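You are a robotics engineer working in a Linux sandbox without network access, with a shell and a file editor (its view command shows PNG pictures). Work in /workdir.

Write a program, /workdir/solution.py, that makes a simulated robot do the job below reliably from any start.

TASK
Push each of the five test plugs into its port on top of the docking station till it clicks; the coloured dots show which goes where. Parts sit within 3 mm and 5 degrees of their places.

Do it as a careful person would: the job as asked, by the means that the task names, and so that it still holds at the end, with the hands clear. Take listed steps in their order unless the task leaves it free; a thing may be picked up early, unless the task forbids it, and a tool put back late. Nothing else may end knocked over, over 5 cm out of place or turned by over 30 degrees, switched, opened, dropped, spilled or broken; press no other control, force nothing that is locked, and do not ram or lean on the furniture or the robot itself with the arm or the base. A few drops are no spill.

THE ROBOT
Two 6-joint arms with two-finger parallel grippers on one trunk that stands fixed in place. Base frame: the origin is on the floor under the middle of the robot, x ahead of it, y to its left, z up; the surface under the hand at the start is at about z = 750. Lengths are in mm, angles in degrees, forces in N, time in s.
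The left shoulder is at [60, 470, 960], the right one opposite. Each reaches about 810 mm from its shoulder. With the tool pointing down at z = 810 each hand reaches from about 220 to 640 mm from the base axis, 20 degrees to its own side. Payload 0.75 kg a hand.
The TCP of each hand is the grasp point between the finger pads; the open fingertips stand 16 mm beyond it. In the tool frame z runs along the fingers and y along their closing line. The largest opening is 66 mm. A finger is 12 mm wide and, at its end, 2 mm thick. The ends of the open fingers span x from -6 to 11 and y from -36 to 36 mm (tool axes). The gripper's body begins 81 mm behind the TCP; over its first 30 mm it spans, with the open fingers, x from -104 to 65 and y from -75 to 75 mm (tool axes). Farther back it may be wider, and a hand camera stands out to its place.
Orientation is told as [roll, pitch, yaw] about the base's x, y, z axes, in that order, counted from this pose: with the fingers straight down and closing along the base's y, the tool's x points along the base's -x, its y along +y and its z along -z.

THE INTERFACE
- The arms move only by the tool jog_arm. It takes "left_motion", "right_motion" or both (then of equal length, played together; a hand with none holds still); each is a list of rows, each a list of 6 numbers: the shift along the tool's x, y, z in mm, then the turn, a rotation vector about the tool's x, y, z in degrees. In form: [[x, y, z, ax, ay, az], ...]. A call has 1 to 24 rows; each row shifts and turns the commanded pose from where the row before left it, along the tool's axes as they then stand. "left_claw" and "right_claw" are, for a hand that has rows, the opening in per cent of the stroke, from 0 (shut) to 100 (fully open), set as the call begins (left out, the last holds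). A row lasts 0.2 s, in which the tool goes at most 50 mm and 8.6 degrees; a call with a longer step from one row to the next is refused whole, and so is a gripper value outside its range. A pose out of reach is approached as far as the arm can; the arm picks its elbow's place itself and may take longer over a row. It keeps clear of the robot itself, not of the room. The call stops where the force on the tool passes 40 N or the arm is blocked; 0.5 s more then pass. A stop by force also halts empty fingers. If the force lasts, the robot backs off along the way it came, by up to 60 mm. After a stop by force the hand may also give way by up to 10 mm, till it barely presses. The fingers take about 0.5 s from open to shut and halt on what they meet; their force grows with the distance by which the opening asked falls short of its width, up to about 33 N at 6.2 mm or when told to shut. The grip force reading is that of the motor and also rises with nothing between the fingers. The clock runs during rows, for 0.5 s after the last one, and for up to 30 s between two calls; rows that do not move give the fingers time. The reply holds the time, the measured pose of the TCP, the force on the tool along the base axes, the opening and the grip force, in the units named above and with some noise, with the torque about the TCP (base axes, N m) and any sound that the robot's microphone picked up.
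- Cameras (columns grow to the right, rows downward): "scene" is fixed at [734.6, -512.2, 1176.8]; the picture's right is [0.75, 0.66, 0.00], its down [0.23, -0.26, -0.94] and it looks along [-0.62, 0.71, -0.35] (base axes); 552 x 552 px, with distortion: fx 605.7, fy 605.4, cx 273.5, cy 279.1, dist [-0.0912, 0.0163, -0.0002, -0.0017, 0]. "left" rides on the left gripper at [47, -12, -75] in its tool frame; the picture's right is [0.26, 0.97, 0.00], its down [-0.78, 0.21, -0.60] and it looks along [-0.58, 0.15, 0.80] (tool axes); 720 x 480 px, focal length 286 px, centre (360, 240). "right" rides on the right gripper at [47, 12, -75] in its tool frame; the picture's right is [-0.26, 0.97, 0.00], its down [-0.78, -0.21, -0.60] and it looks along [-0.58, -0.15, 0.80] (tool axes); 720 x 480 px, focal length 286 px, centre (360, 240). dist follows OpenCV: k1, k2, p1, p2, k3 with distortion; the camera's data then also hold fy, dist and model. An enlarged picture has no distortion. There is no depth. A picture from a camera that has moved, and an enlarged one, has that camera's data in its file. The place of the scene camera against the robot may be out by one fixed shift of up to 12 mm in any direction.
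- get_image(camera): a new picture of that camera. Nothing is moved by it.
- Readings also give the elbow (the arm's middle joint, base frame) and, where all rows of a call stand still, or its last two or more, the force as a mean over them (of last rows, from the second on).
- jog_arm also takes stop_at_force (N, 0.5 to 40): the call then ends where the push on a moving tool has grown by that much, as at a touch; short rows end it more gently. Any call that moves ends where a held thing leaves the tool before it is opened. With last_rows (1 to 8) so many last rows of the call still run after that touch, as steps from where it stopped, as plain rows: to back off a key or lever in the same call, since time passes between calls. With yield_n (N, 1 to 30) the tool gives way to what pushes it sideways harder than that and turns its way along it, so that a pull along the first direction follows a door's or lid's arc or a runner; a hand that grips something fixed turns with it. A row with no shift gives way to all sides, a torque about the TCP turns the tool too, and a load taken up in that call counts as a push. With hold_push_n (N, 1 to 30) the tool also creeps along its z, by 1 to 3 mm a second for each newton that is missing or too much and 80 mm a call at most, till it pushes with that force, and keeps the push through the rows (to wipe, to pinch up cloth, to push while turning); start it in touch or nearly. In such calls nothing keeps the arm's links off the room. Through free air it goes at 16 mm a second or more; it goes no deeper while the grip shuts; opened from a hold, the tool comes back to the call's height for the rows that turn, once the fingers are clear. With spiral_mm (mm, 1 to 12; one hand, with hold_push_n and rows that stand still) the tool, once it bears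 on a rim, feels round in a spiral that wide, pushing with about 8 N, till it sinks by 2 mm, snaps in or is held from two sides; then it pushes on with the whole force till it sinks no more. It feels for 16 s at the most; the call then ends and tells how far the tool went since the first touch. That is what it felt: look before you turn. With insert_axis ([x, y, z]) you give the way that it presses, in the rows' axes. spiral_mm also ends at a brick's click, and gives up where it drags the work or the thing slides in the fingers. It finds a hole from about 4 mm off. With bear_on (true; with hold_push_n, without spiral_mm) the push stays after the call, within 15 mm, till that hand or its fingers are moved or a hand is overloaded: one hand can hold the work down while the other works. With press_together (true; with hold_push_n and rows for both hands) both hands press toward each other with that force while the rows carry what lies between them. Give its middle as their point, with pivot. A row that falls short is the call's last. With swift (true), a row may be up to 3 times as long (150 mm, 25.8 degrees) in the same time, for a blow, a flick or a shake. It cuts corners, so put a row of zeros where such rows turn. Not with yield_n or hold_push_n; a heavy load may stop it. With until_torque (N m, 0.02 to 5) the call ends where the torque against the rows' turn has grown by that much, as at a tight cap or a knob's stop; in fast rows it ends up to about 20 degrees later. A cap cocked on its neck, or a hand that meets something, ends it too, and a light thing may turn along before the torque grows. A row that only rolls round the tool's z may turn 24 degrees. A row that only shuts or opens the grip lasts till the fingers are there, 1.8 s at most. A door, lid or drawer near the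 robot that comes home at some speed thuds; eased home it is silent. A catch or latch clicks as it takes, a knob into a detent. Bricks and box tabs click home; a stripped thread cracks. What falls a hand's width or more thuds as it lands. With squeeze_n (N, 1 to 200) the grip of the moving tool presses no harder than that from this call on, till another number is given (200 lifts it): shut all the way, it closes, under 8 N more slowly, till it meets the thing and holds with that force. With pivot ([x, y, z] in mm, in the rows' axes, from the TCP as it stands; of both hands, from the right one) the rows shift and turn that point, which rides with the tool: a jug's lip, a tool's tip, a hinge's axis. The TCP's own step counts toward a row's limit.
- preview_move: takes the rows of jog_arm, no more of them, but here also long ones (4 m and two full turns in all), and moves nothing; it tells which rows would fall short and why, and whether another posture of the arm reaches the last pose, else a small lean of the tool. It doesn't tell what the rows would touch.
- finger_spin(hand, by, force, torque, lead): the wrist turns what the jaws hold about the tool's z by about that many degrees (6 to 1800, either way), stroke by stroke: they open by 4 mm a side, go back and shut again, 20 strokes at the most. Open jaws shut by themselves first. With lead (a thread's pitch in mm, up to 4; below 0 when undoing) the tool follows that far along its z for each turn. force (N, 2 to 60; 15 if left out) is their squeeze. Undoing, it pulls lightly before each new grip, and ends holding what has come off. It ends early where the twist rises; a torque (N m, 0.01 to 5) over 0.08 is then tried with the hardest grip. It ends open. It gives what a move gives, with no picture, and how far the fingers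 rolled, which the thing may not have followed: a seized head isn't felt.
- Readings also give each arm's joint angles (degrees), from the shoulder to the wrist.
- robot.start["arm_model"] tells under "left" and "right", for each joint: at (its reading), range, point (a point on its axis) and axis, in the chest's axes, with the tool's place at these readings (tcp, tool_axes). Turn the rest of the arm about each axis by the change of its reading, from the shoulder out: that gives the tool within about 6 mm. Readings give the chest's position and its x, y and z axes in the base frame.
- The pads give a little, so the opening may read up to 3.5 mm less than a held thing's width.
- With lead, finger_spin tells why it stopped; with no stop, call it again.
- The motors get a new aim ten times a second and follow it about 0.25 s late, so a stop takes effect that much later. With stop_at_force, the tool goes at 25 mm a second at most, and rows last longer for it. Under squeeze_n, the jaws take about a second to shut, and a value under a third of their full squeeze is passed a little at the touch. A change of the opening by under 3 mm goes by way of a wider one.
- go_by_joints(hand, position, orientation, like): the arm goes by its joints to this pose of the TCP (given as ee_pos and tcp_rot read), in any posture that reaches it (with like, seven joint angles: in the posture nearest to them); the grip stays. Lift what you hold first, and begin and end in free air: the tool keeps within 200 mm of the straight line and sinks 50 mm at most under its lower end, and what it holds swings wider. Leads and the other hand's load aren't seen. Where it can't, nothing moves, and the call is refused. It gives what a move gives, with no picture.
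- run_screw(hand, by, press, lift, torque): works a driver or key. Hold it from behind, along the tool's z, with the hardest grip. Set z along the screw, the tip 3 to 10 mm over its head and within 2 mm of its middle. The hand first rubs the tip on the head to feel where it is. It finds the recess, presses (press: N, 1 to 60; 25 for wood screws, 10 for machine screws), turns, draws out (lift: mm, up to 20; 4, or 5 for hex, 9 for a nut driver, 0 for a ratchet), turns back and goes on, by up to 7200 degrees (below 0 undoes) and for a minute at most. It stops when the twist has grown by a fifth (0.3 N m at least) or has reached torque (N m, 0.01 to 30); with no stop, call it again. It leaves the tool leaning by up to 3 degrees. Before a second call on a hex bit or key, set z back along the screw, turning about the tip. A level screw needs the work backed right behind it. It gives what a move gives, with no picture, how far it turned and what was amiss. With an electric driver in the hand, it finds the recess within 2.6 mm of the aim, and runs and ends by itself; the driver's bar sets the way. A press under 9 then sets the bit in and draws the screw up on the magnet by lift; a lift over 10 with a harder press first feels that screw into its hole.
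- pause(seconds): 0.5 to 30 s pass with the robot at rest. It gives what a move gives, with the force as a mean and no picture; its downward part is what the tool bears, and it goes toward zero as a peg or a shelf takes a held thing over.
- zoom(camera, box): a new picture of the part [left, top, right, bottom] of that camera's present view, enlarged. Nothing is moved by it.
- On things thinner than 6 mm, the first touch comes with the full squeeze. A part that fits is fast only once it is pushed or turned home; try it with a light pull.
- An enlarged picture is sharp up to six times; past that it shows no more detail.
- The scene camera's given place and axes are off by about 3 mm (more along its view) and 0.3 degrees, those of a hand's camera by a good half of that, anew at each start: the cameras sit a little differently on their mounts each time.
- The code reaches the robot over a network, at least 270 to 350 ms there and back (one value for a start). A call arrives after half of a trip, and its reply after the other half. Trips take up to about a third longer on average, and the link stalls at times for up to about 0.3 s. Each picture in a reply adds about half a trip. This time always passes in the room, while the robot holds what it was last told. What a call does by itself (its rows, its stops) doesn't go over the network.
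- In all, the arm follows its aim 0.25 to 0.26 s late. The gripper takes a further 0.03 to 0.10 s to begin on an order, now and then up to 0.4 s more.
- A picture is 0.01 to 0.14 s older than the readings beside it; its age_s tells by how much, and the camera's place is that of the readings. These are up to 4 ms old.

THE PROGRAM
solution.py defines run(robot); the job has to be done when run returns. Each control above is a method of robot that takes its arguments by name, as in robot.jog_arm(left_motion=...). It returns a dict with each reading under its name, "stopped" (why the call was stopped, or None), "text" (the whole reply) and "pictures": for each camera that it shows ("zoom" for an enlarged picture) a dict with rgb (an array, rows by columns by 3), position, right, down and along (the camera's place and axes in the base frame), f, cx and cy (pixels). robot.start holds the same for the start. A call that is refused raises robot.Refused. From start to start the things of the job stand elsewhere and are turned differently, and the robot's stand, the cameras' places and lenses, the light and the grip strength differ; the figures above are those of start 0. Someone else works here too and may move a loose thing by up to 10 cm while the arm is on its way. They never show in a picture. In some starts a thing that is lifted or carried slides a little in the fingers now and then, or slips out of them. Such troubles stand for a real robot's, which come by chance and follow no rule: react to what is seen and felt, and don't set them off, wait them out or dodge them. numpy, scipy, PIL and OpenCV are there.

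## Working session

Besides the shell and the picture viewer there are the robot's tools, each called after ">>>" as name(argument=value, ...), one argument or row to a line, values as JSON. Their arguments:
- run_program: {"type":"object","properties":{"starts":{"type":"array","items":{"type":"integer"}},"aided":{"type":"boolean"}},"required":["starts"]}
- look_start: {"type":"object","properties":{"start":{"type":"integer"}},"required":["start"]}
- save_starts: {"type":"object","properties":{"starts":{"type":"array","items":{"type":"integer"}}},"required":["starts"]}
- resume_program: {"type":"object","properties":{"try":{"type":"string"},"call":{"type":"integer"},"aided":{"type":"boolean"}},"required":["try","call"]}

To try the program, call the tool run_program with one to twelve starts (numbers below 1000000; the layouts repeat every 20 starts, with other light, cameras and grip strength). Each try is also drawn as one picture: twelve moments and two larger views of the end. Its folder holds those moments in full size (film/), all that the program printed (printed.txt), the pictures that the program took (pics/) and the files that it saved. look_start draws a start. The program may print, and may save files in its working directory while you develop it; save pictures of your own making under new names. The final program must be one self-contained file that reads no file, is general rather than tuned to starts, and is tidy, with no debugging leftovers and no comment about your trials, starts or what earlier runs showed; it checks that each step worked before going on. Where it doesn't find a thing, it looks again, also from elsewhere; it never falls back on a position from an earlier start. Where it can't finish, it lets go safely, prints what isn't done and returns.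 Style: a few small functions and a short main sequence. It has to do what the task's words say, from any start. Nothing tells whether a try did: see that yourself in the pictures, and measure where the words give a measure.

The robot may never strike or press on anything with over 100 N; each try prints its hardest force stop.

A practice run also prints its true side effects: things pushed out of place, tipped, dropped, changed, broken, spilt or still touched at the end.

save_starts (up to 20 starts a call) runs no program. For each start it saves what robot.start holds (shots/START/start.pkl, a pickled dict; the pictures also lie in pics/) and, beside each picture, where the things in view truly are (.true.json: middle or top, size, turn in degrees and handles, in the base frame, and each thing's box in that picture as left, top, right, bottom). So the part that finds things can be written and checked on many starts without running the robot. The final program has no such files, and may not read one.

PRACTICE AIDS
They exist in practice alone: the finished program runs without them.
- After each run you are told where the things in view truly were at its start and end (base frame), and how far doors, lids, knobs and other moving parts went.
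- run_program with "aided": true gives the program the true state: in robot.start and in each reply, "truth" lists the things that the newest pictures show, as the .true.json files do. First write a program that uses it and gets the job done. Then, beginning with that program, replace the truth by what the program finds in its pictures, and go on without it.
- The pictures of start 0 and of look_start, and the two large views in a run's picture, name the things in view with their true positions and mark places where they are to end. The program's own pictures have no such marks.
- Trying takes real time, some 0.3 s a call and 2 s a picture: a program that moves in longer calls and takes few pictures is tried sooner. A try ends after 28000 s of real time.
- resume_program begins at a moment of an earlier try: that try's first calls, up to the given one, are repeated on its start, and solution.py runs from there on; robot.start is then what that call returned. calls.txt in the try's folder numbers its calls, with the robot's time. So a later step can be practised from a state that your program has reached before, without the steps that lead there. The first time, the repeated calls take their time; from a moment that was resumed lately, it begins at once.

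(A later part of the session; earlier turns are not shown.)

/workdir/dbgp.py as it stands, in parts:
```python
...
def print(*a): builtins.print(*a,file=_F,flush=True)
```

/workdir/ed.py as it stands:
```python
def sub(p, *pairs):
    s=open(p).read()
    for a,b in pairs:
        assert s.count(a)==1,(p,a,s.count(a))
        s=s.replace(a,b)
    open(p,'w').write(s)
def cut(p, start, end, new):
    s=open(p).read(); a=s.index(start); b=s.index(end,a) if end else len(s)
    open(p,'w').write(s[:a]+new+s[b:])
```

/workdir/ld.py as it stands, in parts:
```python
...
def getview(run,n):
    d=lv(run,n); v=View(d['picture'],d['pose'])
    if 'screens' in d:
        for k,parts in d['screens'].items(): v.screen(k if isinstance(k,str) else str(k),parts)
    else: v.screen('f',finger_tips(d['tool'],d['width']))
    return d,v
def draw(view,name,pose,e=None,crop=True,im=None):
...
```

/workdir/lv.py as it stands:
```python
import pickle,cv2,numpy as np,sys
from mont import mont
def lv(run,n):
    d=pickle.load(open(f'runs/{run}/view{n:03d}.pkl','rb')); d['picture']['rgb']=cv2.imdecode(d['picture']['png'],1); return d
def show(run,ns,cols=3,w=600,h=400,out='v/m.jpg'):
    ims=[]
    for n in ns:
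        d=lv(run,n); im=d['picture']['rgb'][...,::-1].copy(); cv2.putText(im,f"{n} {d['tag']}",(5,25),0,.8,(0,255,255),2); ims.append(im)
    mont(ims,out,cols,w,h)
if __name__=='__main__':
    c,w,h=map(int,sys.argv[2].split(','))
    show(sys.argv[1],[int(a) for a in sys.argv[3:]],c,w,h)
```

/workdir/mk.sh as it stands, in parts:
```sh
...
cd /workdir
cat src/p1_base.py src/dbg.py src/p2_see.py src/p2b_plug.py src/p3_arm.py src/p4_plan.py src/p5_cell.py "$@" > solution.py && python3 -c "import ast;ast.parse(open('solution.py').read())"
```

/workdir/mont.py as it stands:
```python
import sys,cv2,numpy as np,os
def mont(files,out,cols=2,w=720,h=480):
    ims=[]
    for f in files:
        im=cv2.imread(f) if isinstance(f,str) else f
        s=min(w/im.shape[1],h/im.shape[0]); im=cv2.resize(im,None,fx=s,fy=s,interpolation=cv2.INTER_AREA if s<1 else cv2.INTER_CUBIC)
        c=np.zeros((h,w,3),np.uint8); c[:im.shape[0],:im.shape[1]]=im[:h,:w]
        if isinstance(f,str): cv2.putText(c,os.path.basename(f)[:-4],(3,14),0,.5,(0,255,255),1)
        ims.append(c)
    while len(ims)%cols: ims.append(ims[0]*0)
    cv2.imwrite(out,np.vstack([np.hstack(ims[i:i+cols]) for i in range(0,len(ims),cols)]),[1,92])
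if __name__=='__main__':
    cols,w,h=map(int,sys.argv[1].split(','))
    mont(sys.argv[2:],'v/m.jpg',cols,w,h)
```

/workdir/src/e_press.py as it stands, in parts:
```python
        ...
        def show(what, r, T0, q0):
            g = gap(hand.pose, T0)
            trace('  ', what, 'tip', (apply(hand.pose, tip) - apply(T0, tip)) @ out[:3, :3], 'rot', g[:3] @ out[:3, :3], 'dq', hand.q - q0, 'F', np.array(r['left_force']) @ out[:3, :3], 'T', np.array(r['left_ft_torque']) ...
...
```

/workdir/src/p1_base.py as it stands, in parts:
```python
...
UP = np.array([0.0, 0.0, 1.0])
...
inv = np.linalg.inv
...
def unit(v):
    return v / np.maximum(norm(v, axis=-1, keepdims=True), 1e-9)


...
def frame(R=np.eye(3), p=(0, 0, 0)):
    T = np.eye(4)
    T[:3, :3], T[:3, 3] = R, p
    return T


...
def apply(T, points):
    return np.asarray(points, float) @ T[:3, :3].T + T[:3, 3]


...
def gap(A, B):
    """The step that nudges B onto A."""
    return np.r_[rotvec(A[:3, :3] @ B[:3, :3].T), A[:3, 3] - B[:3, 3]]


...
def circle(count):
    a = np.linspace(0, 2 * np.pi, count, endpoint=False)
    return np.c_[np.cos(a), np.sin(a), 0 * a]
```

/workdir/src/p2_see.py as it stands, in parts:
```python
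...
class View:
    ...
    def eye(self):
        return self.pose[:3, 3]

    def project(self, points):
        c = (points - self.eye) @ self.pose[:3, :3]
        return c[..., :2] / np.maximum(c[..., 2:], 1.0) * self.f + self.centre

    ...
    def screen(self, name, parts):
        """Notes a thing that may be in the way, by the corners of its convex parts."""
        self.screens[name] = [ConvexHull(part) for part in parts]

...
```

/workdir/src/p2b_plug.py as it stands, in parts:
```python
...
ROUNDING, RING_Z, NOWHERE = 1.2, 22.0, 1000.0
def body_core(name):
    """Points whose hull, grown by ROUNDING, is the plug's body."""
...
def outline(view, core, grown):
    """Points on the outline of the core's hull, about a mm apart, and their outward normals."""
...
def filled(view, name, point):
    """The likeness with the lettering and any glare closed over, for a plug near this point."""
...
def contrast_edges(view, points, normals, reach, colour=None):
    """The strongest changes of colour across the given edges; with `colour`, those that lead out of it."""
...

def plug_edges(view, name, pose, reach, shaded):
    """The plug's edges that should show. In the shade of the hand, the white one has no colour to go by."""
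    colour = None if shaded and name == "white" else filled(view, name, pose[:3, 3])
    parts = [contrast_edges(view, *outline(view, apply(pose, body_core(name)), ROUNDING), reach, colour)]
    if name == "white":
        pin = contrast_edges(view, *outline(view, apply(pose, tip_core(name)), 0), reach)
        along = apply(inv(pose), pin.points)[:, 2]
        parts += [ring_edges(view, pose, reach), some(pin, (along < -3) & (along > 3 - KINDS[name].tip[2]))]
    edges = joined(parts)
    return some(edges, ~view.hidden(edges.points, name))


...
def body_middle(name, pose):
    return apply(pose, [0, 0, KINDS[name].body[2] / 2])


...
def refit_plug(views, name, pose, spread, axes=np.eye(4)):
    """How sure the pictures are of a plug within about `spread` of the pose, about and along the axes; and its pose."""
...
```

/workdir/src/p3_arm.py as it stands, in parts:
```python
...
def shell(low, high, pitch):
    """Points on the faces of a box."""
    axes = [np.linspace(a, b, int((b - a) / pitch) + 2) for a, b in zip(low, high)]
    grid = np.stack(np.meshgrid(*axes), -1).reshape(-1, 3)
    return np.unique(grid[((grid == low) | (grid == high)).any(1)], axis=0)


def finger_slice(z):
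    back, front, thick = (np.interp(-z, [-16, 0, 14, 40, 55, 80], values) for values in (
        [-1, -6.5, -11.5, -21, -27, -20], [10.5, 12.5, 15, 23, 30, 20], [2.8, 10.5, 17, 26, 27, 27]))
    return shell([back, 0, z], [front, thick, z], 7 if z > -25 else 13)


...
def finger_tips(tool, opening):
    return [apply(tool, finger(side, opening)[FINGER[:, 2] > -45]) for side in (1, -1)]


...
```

```bash
cd /workdir; python3 lv.py 016_start11 4,450,300 66 67 68 69 70 71 72 73 74 75 76 79; grep -n -A1 "HELD blue" runs/016_start11/dbg.txt | cut -c1-220 | head -40
```

```text
679: 543.0    HELD blue 0.65 1 [-1.74 15.94 -2.58  7.66  1.31  3.25]
680- 543.0    TRUTH [([454.0, 90.0, 808.0], -5.0, 1)] dock [[460.0, -97.0, 797.0]]
--
692: 564.6    HELD blue 0.82 1 [-2.32 -0.12 -0.5  -1.41  1.02  1.23]
693- 564.6    TRUTH [([383.0, -17.0, 796.0], -30.0, 105)] dock [[460.0, -97.0, 797.0]]
--
752: 612.0    HELD blue 0.63 1 [ 8.37 22.45 -0.25  1.75 -0.14 -5.57]
753- 612.0    TRUTH [([380.0, -13.0, 787.0], 51.0, 91)] dock [[460.0, -97.0, 797.0]]
--
766: 626.5    HELD blue 0.84 1 [ 0.97  0.25  0.61 -0.47  0.02  0.79]
767- 626.5    TRUTH [([379.0, -175.0, 783.0], 150.0, 69)] dock [[460.0, -97.0, 797.0]]
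--
828: 663.7    HELD blue 0.71 1 [  5.9  -39.79  -3.55  -4.02  -1.08   2.19]
829- 663.7    TRUTH [([376.0, -177.0, 784.0], 46.0, 89)] dock [[460.0, -97.0, 797.0]]
--
882: 701.8    HELD blue 0.72 2 [-1.93 39.36  2.92  4.1   0.59 -2.02]
883- 701.8    TRUTH [([460.0, -140.0, 868.0], 96.0, 41)] dock [[460.0, -97.0, 797.0]]
--
907: 729.9    HELD blue 0.52 1 [ 1.22 -0.29  2.51 -1.28 -0.07  0.66]
908- 729.9    TRUTH [([381.0, -174.0, 783.0], 135.0, 86)] dock [[460.0, -97.0, 797.0]]
--
957: 765.0    HELD blue 0.68 1 [ 6.66 37.56  2.45  1.64  0.18 -6.54]
958- 765.0    TRUTH [([384.0, -174.0, 786.0], 31.0, 89)] dock [[460.0, -97.0, 797.0]]
--
971: 781.6    HELD blue 0.74 1 [ 1.17  0.18 -0.33 -0.96  0.17  1.99]
972- 781.6    TRUTH [([382.0, -171.0, 784.0], 127.0, 50)] dock [[460.0, -97.0, 797.0]]
--
1069: 861.2    HELD blue 0.68 1 [ 6.38 23.61  1.26  2.71  0.02 -4.06]
1070- 861.2    TRUTH [([381.0, -164.0, 786.0], 24.0, 91)] dock [[460.0, -97.0, 797.0]]
--
1083: 876.2    HELD blue 0.77 1 [ 1.04  1.44  0.05 -2.26 -0.11  2.59]
1084- 876.2    TRUTH [([381.0, -171.0, 784.0], 145.0, 66)] dock [[460.0, -97.0, 797.0]]
--
1154: 916.8    HELD blue 0.61 1 [  4.13  58.47   3.37   2.23   0.46 -11.13]
1155- 916.8    TRUTH [([369.0, -185.0, 777.0], 42.0, 90)] dock [[460.0, -97.0, 797.0]]
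--
1175: 933.2    HELD blue 0.79 1 [  2.32 -33.6    0.36  -0.18  -1.32  11.9 ]
1176- 933.2    TRUTH [([380.0, -171.0, 791.0], 135.0, 32)] dock [[460.0, -97.0, 797.0]]
--
1271: 997.5    HELD blue 0.56 1 [ 5.84 44.54  2.64  2.3  -0.21 -7.42]
```

View /workdir/v/m.jpg

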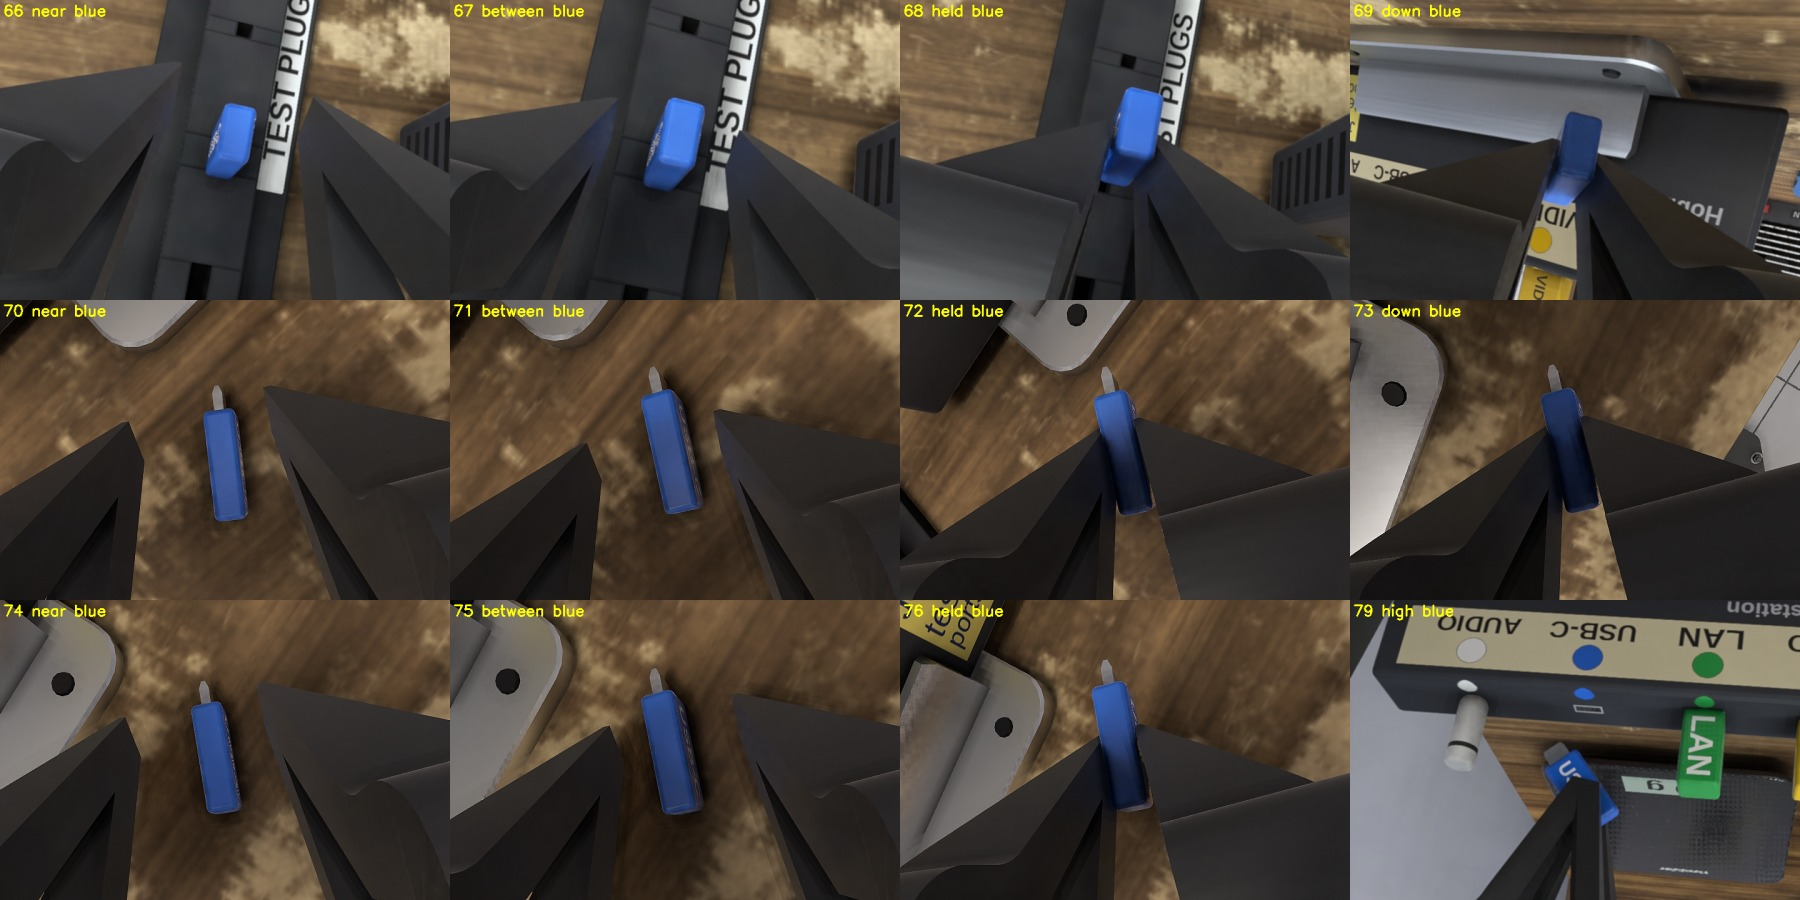

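```bash
cd /workdir; cat > t50.py <<'E'
exec(open('ld.py').read())
import sys
run=sys.argv[1]; ims=[]
for a in sys.argv[2:]:
    n=int(a); d,v=getview(run,n); name=d['tag'].split()[1]
    tool=d['tool']
    if d['held'] is not None:
        pose=tool@d['held']; spread=(1.2, 1.2, 1.2, 2.5, 0.6, 2.5); ax=tool
    else:
        pose=d['plugs'][name]; spread=(1, 1, 4, 3, 3, 1.5); ax=np.eye(4)
    sh,p=refit_plug([v],name,pose,spread,ax)
    e=plug_edges(v,name,p,0.5,True)
    whole=len(outline(v, apply(p, body_core(name)), ROUNDING)[0])
    print(n,d['tag'],round(sh,2),len(e.miss),whole,np.kron(np.eye(2), ax[:3, :3].T) @ gap(p,pose),'w',d['width'], 'axes',p[:3,2],p[:3,1],p[:3,3],[(t['centre'],t['yaw'],t['tilt']) for t in d['truth'] or [] if t['name'].startswith(name)])
    im=draw(v,name,pose,crop=False)
    for k,hs in v.screens.items():
        if not isinstance(k,str) or k in('left','right'):
            for h in hs:
                uv=v.project(h.points[h.vertices]).astype(np.float32); 
                if abs(uv).max()<3000: cv2.polylines(im,[cv2.convexHull(uv).astype(np.int32)],True,(0,200,255),1)
    ims.append(draw(v,name,p,e,im=im))
mont(ims,'v/m.jpg',4,420,420)
E
python3 t50.py 016_start11 71 72 75 76 68 54 123 65
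```

```text
71 between blue 0.83 104 104 [ 4.19 -0.95 -0.26 -0.3   0.36 -1.56] w 28.4 axes [-0.81  0.59  0.02] [-0.58 -0.8  -0.14] [385.23 -17.08 760.  ] [([380.0, -13.0, 757.0], 145.0, 90)]
72 held blue 0.42 31 105 [ 2.57 -0.28  0.73 -2.26 -0.87  2.32] w 6.7 axes [-0.82  0.57  0.02] [-0.57 -0.8  -0.18] [386.45 -17.63 786.51] [([380.0, -13.0, 787.0], 51.0, 91)]
75 between blue 0.88 104 104 [ 5.   -4.82  0.05  0.24  0.54 -0.56] w 28.2 axes [-0.69  0.73  0.01] [-0.72 -0.67 -0.18] [ 385.29 -174.09  760.22] [([380.0, -169.0, 757.0], -178.0, 90)]
76 held blue 0.57 51 105 [ 3.99  0.28 -0.12 -0.13 -0.87  1.48] w 6.9 axes [-0.7   0.71  0.  ] [-0.7  -0.68 -0.22] [ 383.16 -182.82  783.03] [([376.0, -177.0, 784.0], 46.0, 89)]
68 held blue 0.58 33 104 [ 0.34 -0.16 -0.14  2.07  0.11  0.07] w 6.8 axes [ 0.03 -0.02  1.  ] [0.08 1.   0.02] [451.36  93.   797.35] [([454.0, 90.0, 808.0], -5.0, 1)]
54 held white 0.57 51 94 [ 0.04 -0.21  0.01 -0.81  0.06 -0.23] w 9.8 axes [-1.   -0.02 -0.02] [ 0.02 -0.01 -1.  ] [538.74 200.08 786.52] [([534.0, 196.0, 787.0], -88.0, 91)]
123 held blue 0.64 38 105 [ 3.27 -0.24  2.99  1.92 -1.06  1.3 ] w 6.8 axes [ 0.11 -0.99  0.01] [ 0.96  0.1  -0.27] [ 565.85 -162.97  786.12] [([570.0, -179.0, 788.0], -170.0, 89)]
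65 pressed white 0.0 0 97 [0. 0. 0. 0. 0. 0.] w 65.8 axes [-0.48  0.88  0.01] [-0.01  0.01 -1.  ] [ 384.47 -182.11  754.74] [([459.0, -185.0, 843.0], 5.0, 2)]
```

View /workdir/v/m.jpg

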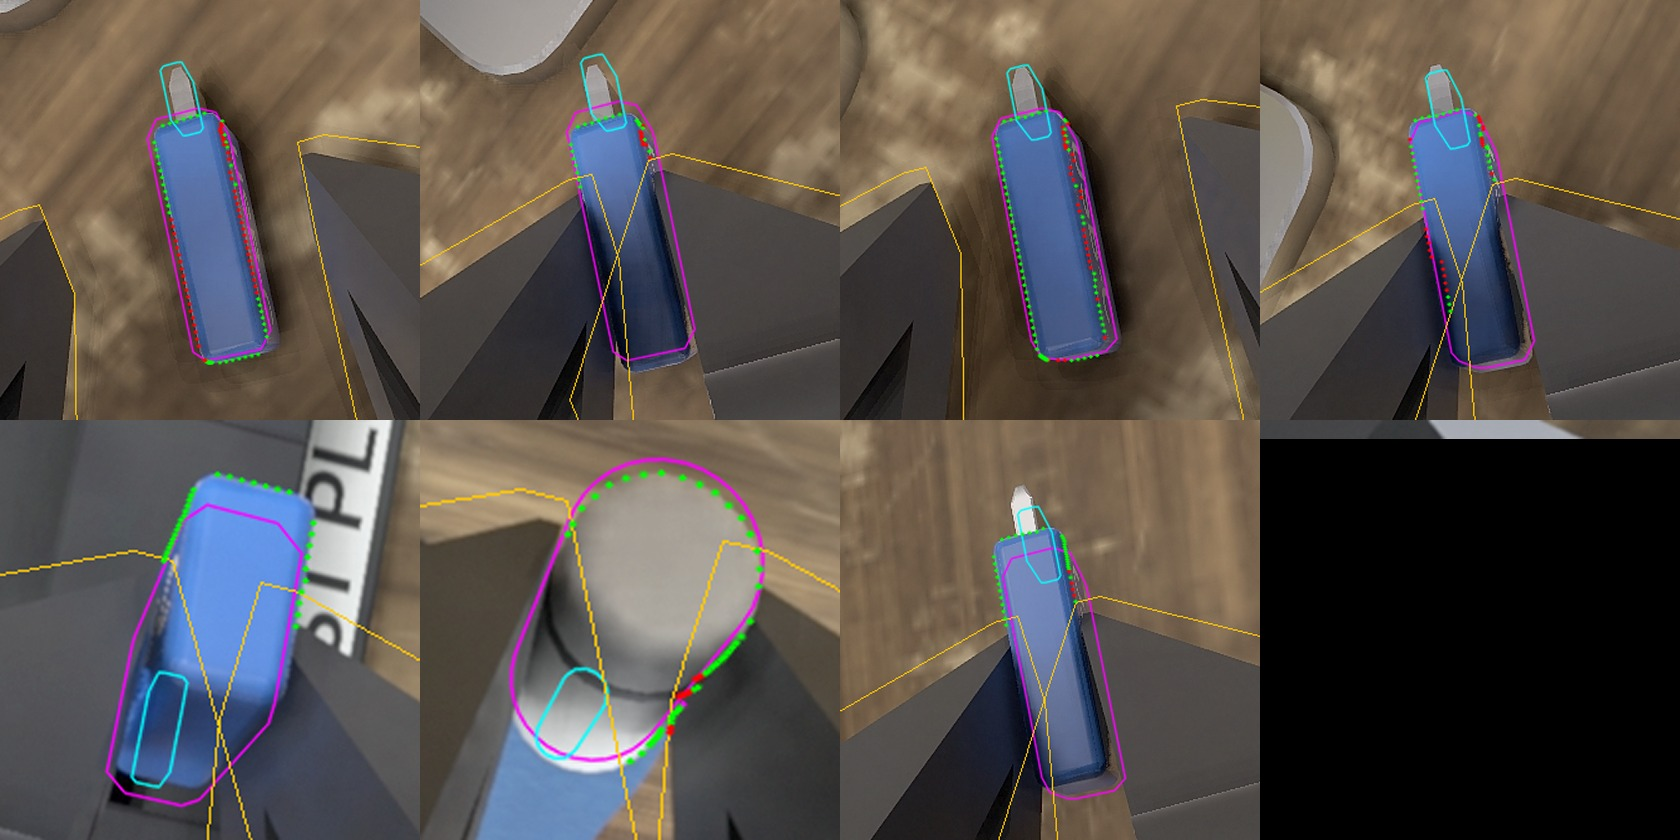

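```bash
cd /workdir; cat > t51.py <<'E'
exec(open('ld.py').read())
import sys
ims=[]
for run,n in [('016_start11',1),('016_start11',71),('016_start11',72),('016_start11',0),('016_start11',53),('016_start11',54)]:
    d,v=getview(run,n); tool=d['tool']
    im=(255*(v.rgb[...,::-1]/255)**.45).astype(np.uint8).copy()
    for s in (1,-1):
        for (a,b),c in zip([((10.3,0,15.5),(15,0,-14)),((10.3,0,15.5),(15,3,-14)),((10.3,0,15.5),(15,6,-14))],[(0,0,255),(0,255,0),(255,255,0)]):
            a,b=np.array(a),np.array(b); P=a+(b-a)*np.linspace(0,2,9)[:,None]
            uv=v.project(apply(tool,(P+[0,d['width']/2,0])*[1,s,1]))
            for p in uv: cv2.circle(im,tuple(np.round(p).astype(int)),2,c,-1)
    cv2.putText(im,f"{n} {d['hand']} {d['width']}",(5,25),0,.8,(0,255,255),2); ims.append(im)
mont(ims,'v/m.jpg',3,660,440)
E
python3 t51.py
```

```text
(no output)
```

View /workdir/v/m.jpg

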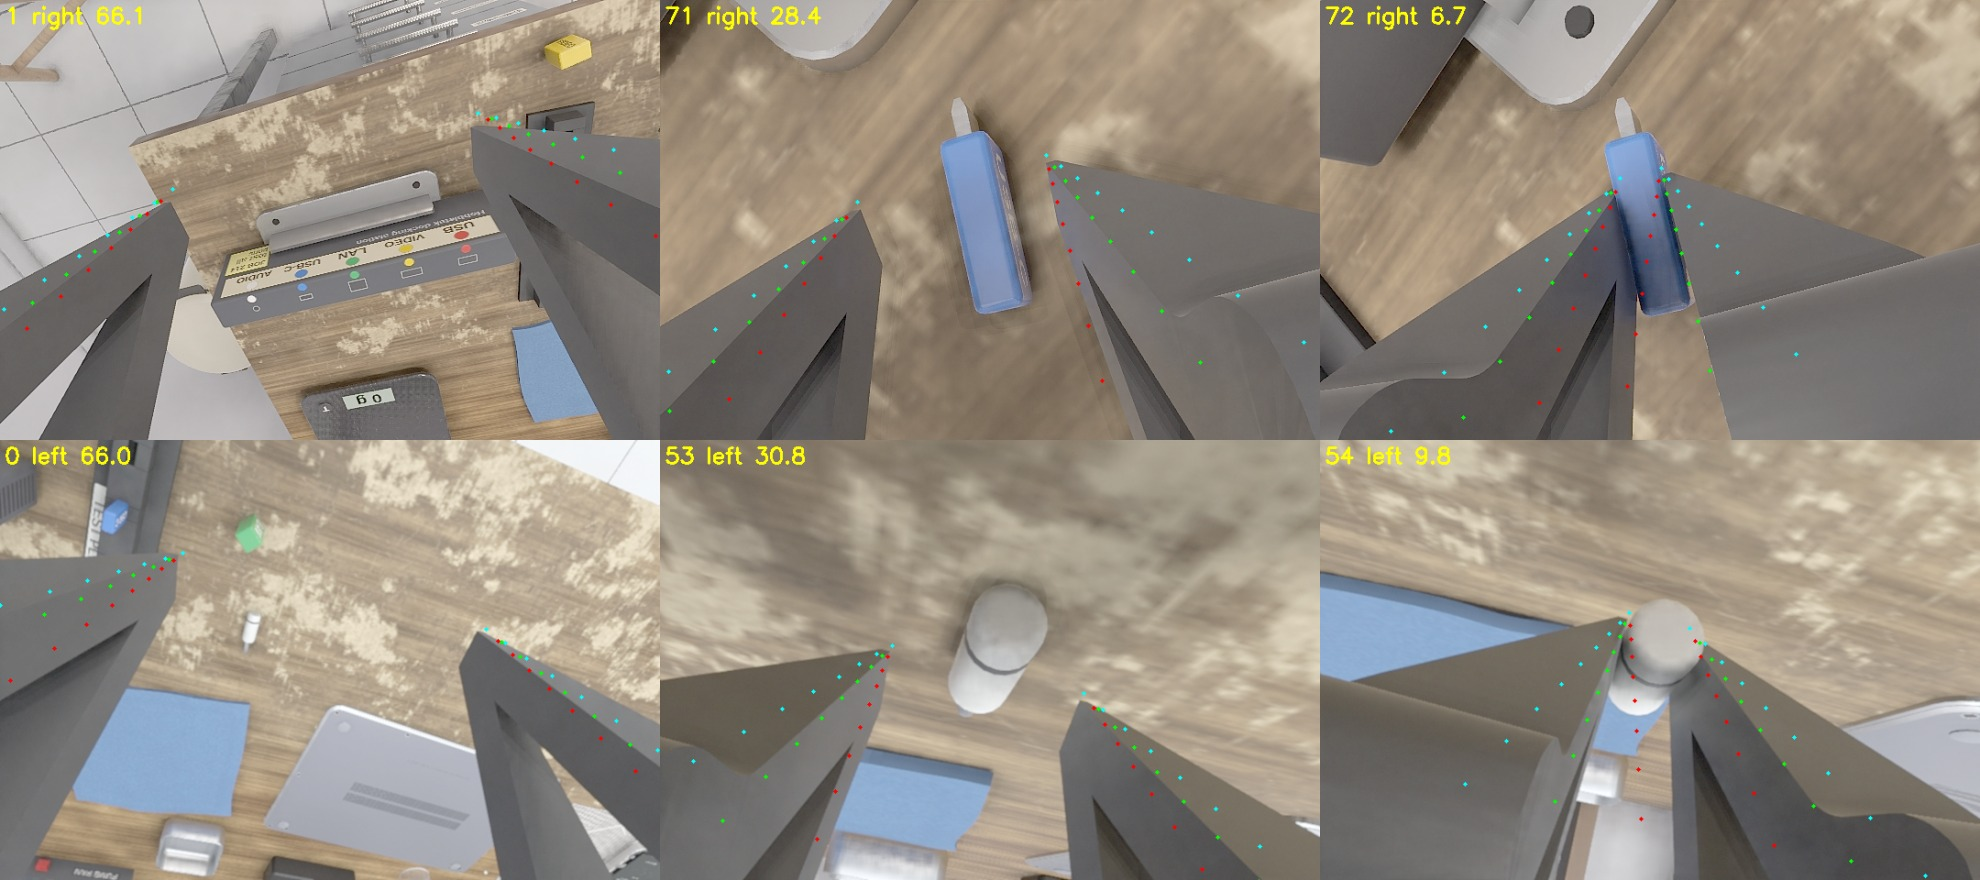

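```bash
cd /workdir; python3 - <<'E'
from ed import *
sub('src/p3_arm.py',("    return shell([back, 0, z], [front, thick, z], 7 if z > -25 else 13)","    return shell([back, (16 - z) / 10, z], [front, thick, z], 7 if z > -25 else 13)"))
sub('src/p2b_plug.py',('''def plug_edges(view, name, pose, reach, shaded):
    """The plug's edges that should show. In the shade of the hand, the white one has no colour to go by."""
    colour = None if shaded and name == "white" else filled(view, name, pose[:3, 3])
    parts = [contrast_edges(view, *outline(view, apply(pose, body_core(name)), ROUNDING), reach, colour)]
''','''def body_edges(view, name, pose, reach, colour):
    """The body's outline. A face seen at a grazing angle may not show its colour, so its near edge will do as well."""
    core = body_core(name)
    points, normals = outline(view, apply(pose, core), ROUNDING)
    sight = unit(apply(inv(pose), view.eye) - core.mean(0))
    facing = apply(pose, core[((core - core.mean(0)) * sight * (abs(sight) > 0.3) > 0).any(1)])
    inset = (((points[:, None] - facing) * normals[:, None]).sum(2).min(1, keepdims=True) - ROUNDING) * (name != "white")
    outer, inner = (contrast_edges(view, at, normals, reach, colour) for at in (points, points - inset * normals))
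    return outer._replace(miss=np.where(abs(inner.miss) < abs(outer.miss), inner.miss, outer.miss))


def plug_edges(view, name, pose, reach, shaded):
    """The plug's edges that should show. In the shade of the hand, the white one has no colour to go by."""
    colour = None if shaded and name == "white" else filled(view, name, pose[:3, 3])
    parts = [body_edges(view, name, pose, reach, colour)]
'''))
E
sed -i 's/    if .screens. in d:/    if "screens" in d:/' ld.py
python3 - <<'E'
from ed import *
sub('/workdir/ld.py',("for k,parts in d['screens'].items(): v.screen(k if isinstance(k,str) else str(k),parts)","for k,parts in d['screens'].items(): v.screen(k,finger_tips(d['tool'],d['width']) if k==d['hand'] else parts)"))
E
python3 t50.py 016_start11 71 72 75 76 68 54 123 100; cat t42.py
```

```text
71 between blue 0.92 104 104 [ 4.02 -1.55  0.64 -0.33  0.42 -1.2 ] w 28.4 axes [-0.82  0.57  0.01] [-0.57 -0.81 -0.14] [385.19 -17.02 760.36] [([380.0, -13.0, 757.0], 145.0, 90)]
72 held blue 0.67 75 104 [ 5.15 -0.61 -2.01 -1.4  -0.63 -0.31] w 6.7 axes [-0.85  0.52  0.02] [-0.51 -0.84 -0.19] [385.48 -17.67 789.11] [([380.0, -13.0, 787.0], 51.0, 91)]
75 between blue 0.83 104 104 [ 4.93 -4.52  0.06  0.18  0.53 -0.51] w 28.2 axes [-0.69  0.73  0.01] [-0.72 -0.67 -0.17] [ 385.23 -174.1   760.27] [([380.0, -169.0, 757.0], -178.0, 90)]
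76 held blue 0.5 78 104 [ 2.11 -0.67 -1.74  0.88  0.04 -2.34] w 6.9 axes [-0.7   0.71  0.02] [-0.7  -0.69 -0.17] [ 380.96 -182.58  786.43] [([376.0, -177.0, 784.0], 46.0, 89)]
68 held blue 0.72 74 104 [ 0.39 -0.58 -0.21  2.03  0.09 -0.31] w 6.8 axes [ 0.04 -0.02  1.  ] [0.08 1.   0.02] [451.07  93.04 797.6 ] [([454.0, 90.0, 808.0], -5.0, 1)]
54 held white 0.74 92 94 [ 0.11 -0.09  0.02 -0.74 -0.01 -0.34] w 9.8 axes [-1.   -0.02 -0.02] [ 0.02 -0.01 -1.  ] [538.61 200.01 786.54] [([534.0, 196.0, 787.0], -88.0, 91)]
123 held blue 0.51 78 105 [ 4.51 -1.01 -0.53  3.36 -0.47 -3.75] w 6.8 axes [ 0.17 -0.99  0.01] [ 0.95  0.16 -0.25] [ 567.59 -164.95  790.69] [([570.0, -179.0, 788.0], -170.0, 89)]
100 held blue 0.57 76 105 [ 1.94 -0.15 -2.87  0.54 -0.15 -1.72] w 6.9 axes [-0.68  0.73  0.02] [-0.73 -0.67 -0.12] [ 372.48 -191.54  779.35] [([369.0, -185.0, 777.0], 42.0, 90)]
exec(open('ld.py').read())
import sys
# regression of find_plug on old near/far views
for run,ns,name in (('014_start3',[51,52,53,58,60],'yellow'),('014_start15',[14,46,69,103,159,163,220],'white'),('014_start12',[14,15,123,124,172,229],'white'),('014_start16',[13,14,38,39,40],None)):
  for n in ns:
    d,v=getview(run,n); nm=d['tag'].split()[1]
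    t=[t for t in d['truth'] if t['name'].startswith(nm)]
    p=v.at_height(np.array([360.,240]),756)
    t0=time.time(); sc,pose=find_plug(v,nm,p,750,20)
    print(run,n,d['tag'],'%.2f'%sc,pose is not None and body_middle(nm,pose),pose is not None and pose[:3,2],t and t[0]['centre'],'%.1fs'%(time.time()-t0))
```

View /workdir/v/m.jpg

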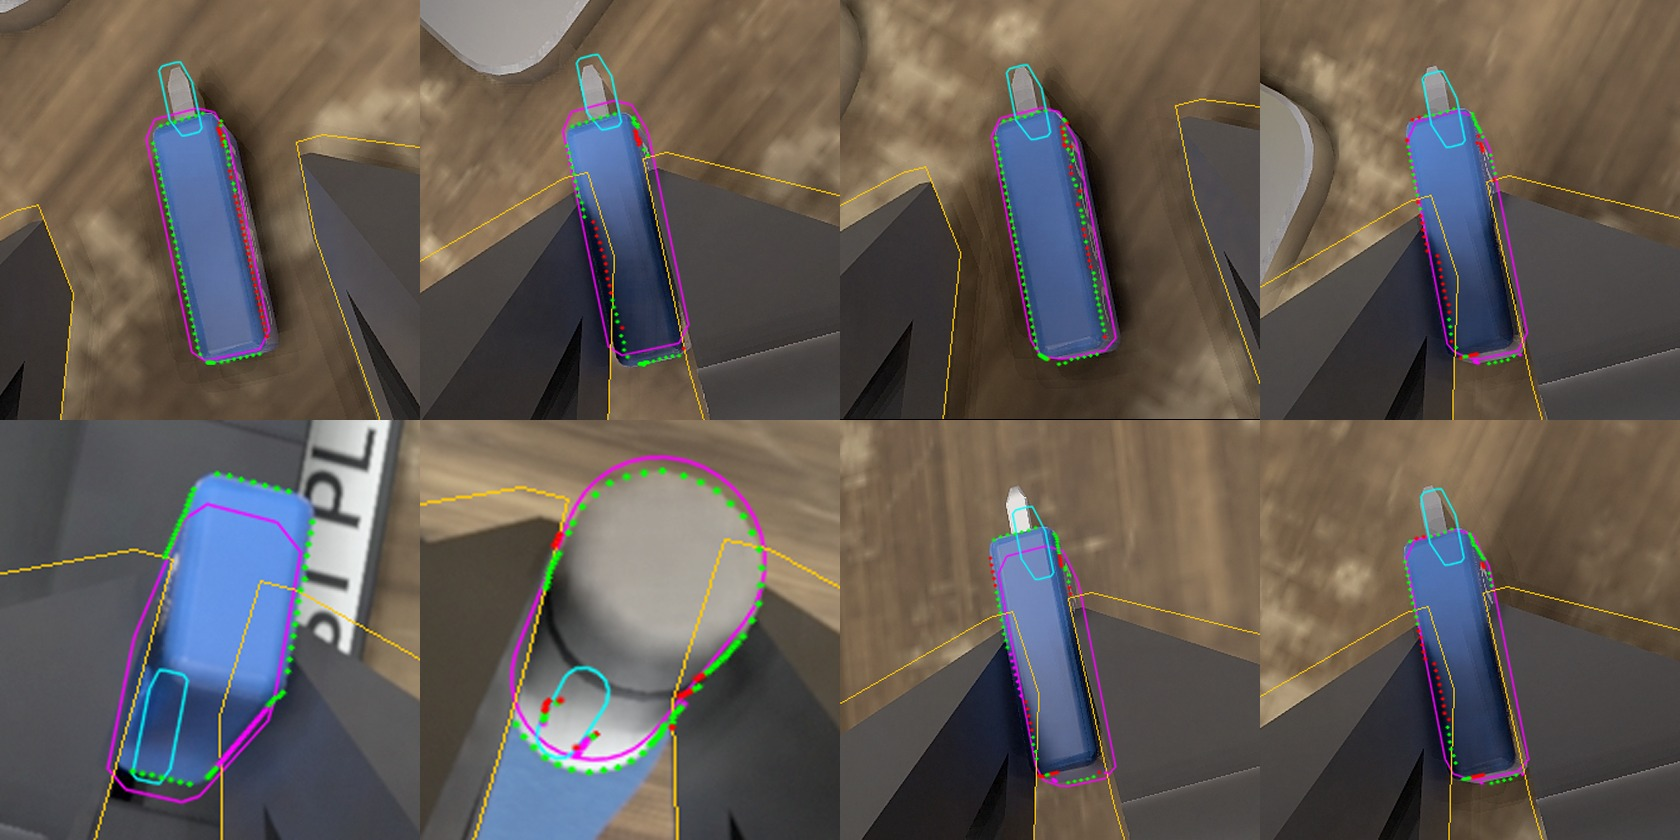

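```bash
cd /workdir; cat > t52.py <<'E'
exec(open('ld.py').read())
ims=[]
for run,n in [('016_start11',70),('016_start11',71),('016_start11',122),('016_start11',123)]:
    d,v=getview(run,n); name='blue'
    p=d['plugs'][name] if d['held'] is None else d['tool']@d['held']
    if d['held'] is None:
        z=unit(p[:3,2]*[1,1,0]); x=UP*np.sign(p[2,0]); p=frame(np.c_[x,np.cross(z,x),z],p[:3,3])
        sh,p=refit_plug([v],name,p,(.05,.05,4,4,4,3))
    else: sh,p=refit_plug([v],name,p,(.05,.05,.05,3,.5,3),d['tool'])
    print(n,sh,p[:3,3],unit(apply(inv(p),v.eye)-[0,0,13]))
    k=3
    im=cv2.resize((255*(v.rgb[...,::-1]/255)**.55).astype(np.uint8),None,fx=k,fy=k,interpolation=cv2.INTER_CUBIC)
    e=plug_edges(v,name,p,0.5,True)
    U=lambda P:(v.project(P)+.5)*k-.5
    for q in U(e.points): cv2.circle(im,tuple(np.round(q).astype(int)),1,(255,0,255),-1)
    for q,m,s in zip(U(e.points+e.normals*np.where(abs(e.miss)<99,e.miss,0)[:,None]),e.miss,e.scale):
        if abs(m)<99: cv2.circle(im,tuple(np.round(q).astype(int)),2,(0,255,0) if abs(m*s)<1.5 else (0,0,255),-1)
    c=U(body_middle(name,p)).astype(int); ims.append(im[max(c[1]-400,0):c[1]+400,c[0]-220:c[0]+220])
mont(ims,'v/m.jpg',4,440,800)
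E
python3 t52.py
```

```text
70 0.9333333333333333 [385.38 -17.61 760.77] [-0.99  0.1   0.06]
71 0.8380952380952381 [384.6  -17.63 761.01] [-0.98  0.17  0.14]
122 0.7307692307692307 [ 565.9  -163.93  758.34] [-0.95  0.21  0.22]
123 0.5189873417721519 [ 566.64 -163.24  786.82] [-0.96  0.14  0.25]
```

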